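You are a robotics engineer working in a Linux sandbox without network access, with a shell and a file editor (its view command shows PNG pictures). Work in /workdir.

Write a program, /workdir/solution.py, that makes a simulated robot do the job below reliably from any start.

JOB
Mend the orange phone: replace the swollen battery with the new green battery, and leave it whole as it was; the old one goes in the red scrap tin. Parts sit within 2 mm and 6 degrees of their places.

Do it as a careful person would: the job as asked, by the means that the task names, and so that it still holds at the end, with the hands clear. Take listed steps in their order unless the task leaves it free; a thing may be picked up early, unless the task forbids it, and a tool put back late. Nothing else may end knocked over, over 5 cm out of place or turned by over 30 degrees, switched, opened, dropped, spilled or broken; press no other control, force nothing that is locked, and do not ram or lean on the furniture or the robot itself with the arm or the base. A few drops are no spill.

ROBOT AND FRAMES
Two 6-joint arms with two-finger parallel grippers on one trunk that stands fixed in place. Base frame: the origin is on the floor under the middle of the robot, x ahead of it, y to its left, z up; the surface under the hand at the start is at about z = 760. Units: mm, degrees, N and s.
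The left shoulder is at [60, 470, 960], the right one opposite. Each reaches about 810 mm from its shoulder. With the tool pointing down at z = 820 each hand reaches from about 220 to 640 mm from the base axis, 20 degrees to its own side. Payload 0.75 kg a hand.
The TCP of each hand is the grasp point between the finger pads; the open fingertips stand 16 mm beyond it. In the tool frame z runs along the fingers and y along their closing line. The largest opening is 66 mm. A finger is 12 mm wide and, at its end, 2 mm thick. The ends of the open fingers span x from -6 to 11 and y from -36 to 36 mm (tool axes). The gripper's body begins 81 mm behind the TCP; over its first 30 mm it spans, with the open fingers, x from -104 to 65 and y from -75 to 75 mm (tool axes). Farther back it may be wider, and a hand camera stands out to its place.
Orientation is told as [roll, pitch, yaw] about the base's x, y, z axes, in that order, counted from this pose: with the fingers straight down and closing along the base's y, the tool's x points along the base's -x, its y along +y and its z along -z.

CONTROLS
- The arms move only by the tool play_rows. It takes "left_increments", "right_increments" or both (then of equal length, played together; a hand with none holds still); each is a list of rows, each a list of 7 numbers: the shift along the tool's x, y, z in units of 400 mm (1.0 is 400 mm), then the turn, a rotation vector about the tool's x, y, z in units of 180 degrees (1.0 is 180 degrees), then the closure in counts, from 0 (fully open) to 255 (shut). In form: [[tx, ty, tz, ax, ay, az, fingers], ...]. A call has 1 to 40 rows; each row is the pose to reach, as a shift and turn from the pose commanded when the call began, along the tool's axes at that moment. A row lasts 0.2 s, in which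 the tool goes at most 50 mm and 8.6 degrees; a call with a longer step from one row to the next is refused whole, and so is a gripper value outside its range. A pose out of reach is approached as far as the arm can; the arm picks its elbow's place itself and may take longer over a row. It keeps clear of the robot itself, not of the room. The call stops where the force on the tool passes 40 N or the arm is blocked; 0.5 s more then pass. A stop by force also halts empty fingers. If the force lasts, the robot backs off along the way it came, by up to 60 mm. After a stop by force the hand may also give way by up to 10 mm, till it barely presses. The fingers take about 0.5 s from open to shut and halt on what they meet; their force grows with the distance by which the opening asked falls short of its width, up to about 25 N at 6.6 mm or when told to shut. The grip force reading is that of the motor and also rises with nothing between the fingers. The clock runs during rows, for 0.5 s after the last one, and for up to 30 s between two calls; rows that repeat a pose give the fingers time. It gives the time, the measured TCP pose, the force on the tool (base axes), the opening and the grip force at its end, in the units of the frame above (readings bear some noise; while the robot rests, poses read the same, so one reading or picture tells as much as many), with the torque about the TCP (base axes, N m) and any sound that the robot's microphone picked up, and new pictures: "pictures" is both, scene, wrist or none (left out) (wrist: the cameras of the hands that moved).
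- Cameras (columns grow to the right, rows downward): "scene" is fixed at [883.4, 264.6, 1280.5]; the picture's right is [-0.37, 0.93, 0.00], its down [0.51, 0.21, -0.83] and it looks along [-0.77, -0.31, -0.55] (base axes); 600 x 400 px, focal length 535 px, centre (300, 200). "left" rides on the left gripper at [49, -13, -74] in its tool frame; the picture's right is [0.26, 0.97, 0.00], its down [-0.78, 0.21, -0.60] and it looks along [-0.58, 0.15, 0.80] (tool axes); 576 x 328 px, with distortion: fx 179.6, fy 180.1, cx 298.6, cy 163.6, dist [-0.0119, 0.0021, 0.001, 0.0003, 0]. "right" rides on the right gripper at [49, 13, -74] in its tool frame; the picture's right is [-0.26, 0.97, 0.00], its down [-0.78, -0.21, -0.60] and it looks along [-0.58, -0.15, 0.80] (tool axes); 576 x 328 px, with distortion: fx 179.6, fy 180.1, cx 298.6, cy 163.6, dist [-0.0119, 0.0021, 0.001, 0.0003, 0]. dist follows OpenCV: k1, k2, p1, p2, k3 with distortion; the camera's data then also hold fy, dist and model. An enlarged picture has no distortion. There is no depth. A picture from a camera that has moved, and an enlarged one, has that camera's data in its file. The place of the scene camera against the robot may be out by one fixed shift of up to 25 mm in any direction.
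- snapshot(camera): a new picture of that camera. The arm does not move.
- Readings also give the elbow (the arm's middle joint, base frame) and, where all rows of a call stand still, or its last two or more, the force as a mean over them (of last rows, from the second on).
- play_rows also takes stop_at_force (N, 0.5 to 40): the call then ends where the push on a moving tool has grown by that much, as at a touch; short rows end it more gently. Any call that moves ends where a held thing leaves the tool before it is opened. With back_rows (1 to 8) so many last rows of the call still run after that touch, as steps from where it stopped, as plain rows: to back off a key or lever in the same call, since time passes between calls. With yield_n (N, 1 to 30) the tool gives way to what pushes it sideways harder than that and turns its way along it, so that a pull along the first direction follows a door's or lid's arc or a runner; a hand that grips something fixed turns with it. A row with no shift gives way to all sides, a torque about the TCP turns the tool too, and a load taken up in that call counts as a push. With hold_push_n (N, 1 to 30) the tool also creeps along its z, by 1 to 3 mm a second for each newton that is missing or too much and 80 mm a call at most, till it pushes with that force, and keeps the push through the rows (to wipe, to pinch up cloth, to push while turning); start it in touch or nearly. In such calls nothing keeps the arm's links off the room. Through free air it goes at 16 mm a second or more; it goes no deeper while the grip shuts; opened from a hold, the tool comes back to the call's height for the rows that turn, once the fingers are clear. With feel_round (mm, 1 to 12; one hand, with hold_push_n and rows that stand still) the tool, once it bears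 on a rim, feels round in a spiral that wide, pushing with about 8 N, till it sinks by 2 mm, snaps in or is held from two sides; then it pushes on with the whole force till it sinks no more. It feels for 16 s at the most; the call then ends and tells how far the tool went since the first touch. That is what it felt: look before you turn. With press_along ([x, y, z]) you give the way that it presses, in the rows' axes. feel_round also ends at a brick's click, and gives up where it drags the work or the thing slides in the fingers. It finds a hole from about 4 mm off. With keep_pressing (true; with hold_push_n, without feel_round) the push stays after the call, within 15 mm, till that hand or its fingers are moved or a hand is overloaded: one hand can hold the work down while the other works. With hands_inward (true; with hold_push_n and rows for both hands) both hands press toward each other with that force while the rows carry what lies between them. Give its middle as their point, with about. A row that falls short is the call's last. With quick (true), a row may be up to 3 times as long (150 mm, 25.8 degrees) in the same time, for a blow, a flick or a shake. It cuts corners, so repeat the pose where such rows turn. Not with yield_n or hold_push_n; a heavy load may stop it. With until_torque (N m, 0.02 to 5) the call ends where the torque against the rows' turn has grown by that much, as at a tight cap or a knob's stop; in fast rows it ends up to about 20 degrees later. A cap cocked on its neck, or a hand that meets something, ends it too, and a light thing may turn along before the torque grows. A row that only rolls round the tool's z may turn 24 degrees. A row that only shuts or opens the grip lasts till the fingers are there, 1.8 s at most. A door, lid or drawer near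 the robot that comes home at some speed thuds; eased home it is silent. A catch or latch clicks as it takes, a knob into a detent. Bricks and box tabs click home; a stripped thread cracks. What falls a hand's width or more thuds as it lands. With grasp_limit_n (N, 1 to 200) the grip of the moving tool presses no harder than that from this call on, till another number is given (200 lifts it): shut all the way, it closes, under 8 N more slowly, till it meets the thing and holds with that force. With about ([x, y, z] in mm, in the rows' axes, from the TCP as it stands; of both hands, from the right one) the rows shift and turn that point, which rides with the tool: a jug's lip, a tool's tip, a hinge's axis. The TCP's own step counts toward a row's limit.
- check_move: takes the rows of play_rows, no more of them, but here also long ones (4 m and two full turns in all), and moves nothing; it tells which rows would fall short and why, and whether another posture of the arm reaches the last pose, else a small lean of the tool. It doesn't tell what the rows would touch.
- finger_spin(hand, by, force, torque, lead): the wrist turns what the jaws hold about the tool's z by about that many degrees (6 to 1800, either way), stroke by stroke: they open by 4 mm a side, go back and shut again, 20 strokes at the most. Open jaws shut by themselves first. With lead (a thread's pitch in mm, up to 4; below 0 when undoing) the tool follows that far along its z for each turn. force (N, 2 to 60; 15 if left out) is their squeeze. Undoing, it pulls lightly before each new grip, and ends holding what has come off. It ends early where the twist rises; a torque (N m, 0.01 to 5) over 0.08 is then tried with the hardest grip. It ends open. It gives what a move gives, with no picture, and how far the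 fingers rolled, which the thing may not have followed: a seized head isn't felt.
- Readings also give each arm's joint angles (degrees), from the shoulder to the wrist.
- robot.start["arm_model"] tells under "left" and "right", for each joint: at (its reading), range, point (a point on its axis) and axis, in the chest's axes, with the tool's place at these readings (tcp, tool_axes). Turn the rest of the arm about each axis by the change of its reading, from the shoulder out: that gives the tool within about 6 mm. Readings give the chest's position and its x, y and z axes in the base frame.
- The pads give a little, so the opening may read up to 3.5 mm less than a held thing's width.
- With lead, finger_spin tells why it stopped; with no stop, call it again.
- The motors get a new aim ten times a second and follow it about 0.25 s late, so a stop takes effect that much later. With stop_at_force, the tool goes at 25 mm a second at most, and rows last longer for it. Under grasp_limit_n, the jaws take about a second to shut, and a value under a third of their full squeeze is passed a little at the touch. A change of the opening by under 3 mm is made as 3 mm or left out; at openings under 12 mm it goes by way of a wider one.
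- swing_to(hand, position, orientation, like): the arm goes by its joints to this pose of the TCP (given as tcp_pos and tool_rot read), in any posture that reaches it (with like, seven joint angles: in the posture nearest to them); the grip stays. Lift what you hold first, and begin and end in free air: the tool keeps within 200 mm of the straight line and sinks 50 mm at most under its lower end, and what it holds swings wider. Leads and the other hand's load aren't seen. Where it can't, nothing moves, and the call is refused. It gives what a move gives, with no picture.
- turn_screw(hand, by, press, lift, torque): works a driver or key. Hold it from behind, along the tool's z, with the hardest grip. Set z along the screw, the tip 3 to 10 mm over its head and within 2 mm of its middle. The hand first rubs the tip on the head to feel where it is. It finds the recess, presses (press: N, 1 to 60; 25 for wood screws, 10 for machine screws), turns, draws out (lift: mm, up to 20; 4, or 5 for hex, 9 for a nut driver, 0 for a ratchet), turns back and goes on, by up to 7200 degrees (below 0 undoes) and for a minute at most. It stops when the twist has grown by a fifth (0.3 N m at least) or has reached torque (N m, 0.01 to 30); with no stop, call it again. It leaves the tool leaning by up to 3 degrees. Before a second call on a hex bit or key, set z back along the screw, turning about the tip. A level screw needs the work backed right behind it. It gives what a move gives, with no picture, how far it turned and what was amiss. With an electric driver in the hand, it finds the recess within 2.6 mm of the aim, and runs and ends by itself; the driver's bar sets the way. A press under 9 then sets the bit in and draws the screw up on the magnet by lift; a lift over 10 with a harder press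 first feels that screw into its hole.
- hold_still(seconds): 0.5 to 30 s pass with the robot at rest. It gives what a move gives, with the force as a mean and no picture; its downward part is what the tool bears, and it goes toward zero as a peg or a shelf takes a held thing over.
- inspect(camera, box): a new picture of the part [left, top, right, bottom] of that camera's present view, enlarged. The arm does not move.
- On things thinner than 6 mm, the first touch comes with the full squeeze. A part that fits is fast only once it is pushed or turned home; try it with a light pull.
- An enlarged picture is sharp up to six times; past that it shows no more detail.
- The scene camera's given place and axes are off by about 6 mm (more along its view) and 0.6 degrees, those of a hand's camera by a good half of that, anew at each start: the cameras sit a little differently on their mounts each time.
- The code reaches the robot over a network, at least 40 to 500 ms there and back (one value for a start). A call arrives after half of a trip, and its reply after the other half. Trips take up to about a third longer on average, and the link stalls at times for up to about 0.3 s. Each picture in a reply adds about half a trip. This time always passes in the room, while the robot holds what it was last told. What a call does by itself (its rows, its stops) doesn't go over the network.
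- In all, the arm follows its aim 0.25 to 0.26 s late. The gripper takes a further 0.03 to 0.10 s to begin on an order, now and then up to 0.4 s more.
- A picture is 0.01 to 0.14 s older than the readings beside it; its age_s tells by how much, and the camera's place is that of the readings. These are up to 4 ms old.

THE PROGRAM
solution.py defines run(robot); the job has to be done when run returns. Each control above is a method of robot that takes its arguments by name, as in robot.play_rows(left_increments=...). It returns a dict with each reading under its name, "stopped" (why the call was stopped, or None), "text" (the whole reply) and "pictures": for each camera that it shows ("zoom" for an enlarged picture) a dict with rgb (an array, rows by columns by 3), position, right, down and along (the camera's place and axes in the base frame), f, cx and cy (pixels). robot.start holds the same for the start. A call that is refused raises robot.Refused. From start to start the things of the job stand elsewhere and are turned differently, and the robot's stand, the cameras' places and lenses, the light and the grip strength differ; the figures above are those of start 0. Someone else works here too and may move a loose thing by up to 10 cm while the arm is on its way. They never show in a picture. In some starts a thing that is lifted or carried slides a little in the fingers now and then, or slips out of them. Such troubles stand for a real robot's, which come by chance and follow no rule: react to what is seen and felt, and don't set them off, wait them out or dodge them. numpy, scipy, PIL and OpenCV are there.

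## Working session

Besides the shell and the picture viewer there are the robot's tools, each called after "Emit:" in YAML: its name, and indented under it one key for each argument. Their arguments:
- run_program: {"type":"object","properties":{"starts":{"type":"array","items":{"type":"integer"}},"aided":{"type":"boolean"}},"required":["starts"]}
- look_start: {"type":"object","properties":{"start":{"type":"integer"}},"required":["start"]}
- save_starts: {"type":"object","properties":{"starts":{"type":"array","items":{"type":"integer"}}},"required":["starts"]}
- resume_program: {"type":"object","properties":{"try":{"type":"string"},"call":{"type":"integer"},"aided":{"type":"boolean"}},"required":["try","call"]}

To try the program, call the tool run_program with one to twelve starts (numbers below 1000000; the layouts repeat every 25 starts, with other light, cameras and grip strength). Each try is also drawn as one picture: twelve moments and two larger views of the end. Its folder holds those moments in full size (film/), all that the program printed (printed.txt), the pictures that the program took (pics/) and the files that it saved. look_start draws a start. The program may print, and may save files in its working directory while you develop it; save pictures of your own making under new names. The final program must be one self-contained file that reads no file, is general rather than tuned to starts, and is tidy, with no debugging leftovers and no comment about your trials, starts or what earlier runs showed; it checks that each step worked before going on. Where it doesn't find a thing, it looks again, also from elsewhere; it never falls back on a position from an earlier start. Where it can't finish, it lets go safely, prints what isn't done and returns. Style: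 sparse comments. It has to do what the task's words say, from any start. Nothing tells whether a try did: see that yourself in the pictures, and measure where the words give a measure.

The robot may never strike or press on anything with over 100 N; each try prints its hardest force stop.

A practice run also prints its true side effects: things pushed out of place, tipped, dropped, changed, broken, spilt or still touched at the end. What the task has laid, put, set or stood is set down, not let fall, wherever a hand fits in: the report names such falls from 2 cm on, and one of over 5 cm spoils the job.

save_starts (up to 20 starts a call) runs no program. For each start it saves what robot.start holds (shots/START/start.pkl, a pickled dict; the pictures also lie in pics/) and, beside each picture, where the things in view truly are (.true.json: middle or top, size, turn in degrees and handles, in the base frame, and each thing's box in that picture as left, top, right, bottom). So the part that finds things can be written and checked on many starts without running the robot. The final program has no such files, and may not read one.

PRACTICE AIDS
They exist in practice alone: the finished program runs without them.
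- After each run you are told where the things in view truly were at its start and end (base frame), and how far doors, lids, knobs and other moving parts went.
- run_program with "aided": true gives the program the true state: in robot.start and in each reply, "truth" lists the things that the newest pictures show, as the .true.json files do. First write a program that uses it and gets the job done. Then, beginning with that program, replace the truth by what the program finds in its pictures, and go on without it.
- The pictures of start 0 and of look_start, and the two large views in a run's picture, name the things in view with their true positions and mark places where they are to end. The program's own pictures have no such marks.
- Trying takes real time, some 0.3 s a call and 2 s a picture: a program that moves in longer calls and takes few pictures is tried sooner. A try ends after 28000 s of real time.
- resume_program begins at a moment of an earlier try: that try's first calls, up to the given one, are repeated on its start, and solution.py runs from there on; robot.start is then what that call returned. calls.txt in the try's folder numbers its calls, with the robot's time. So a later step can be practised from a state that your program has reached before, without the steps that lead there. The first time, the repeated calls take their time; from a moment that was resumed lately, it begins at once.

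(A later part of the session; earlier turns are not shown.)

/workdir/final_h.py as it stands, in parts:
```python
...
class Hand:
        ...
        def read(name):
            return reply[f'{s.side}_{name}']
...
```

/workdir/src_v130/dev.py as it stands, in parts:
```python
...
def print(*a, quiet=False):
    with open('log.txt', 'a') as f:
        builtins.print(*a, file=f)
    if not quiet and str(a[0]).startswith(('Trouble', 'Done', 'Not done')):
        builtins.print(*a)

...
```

View /workdir/runs/131_start337/film.png

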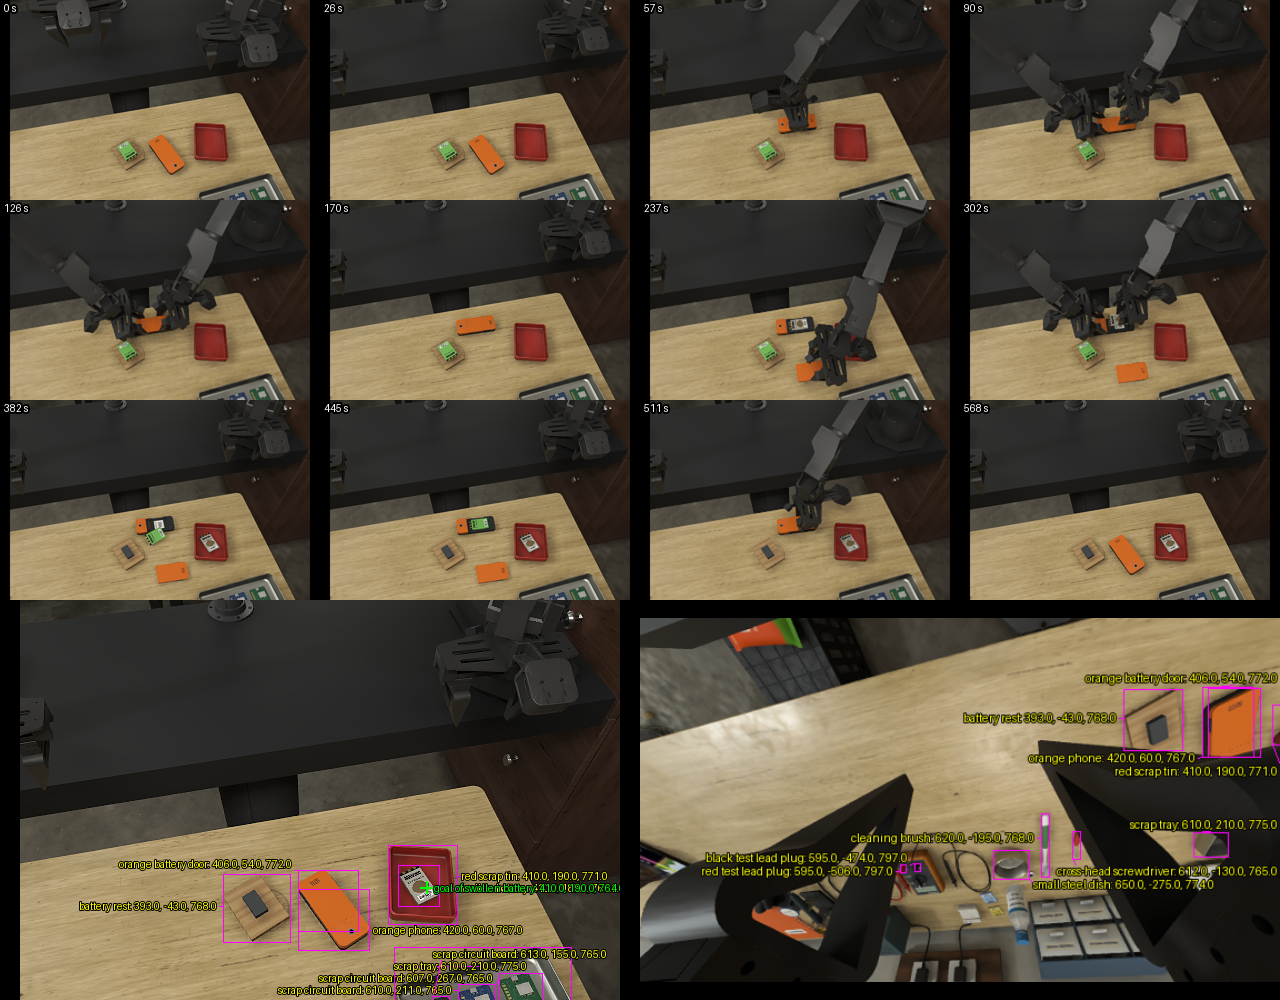

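```bash
cd /workdir && d=runs/131_start337; grep -v -E "^[0-9]+ [0-9.]+ s [a-z_]+$" $d/calls.txt | cut -c1-200 | head -30; echo; grep -v -E "^[0-9]+ [0-9.]+ s [a-z_]+$" runs/130_start323/calls.txt | cut -c1-200 | head; cmp solution.py final_h.py && python3 -c "import ast;ast.parse(open('solution.py').read());print('ok')"
```

```text
ok
```

View /workdir/runs/130_start323/film.png

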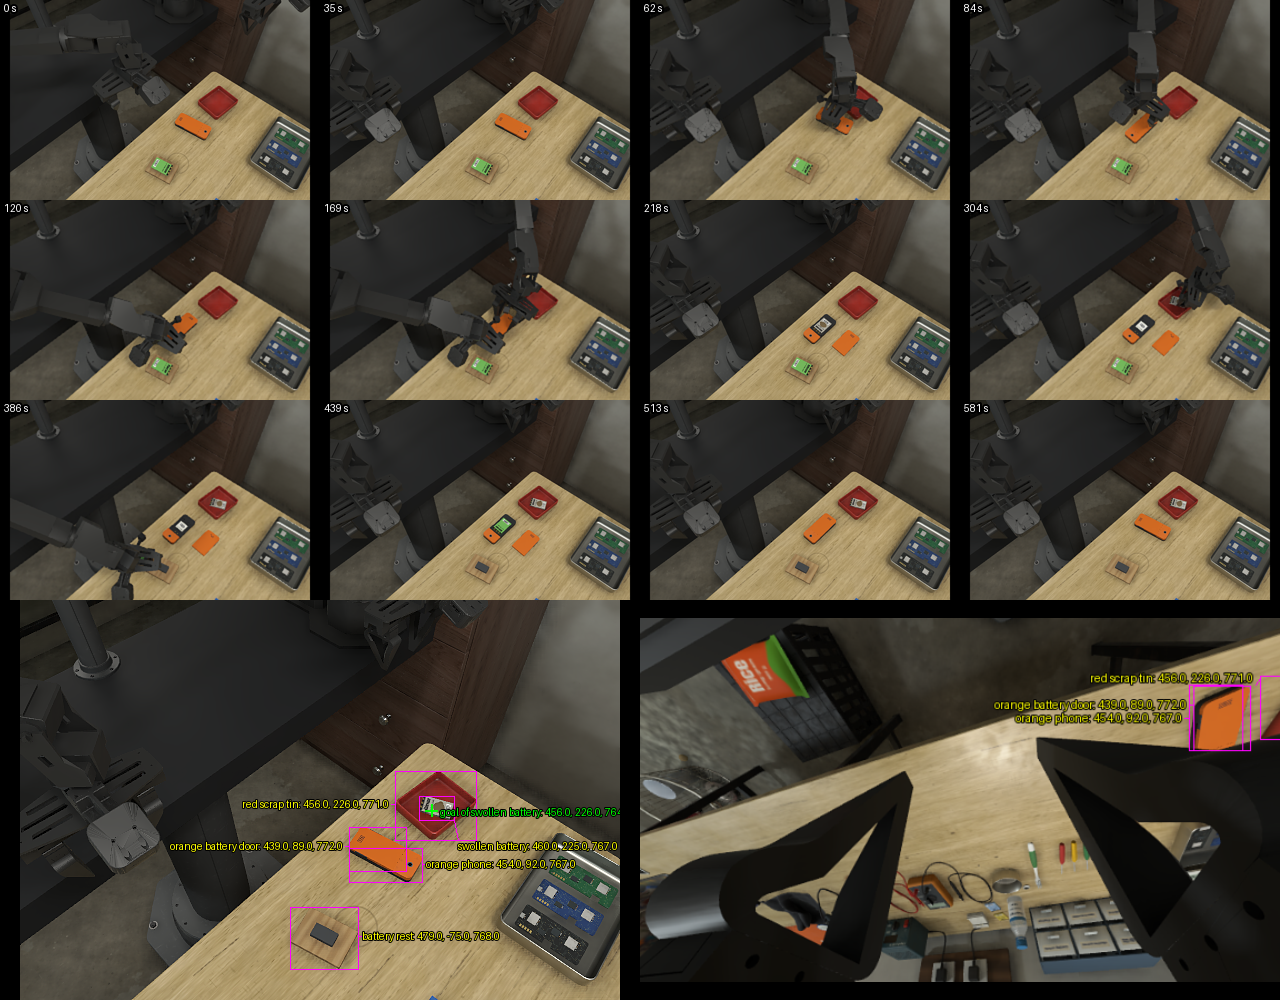

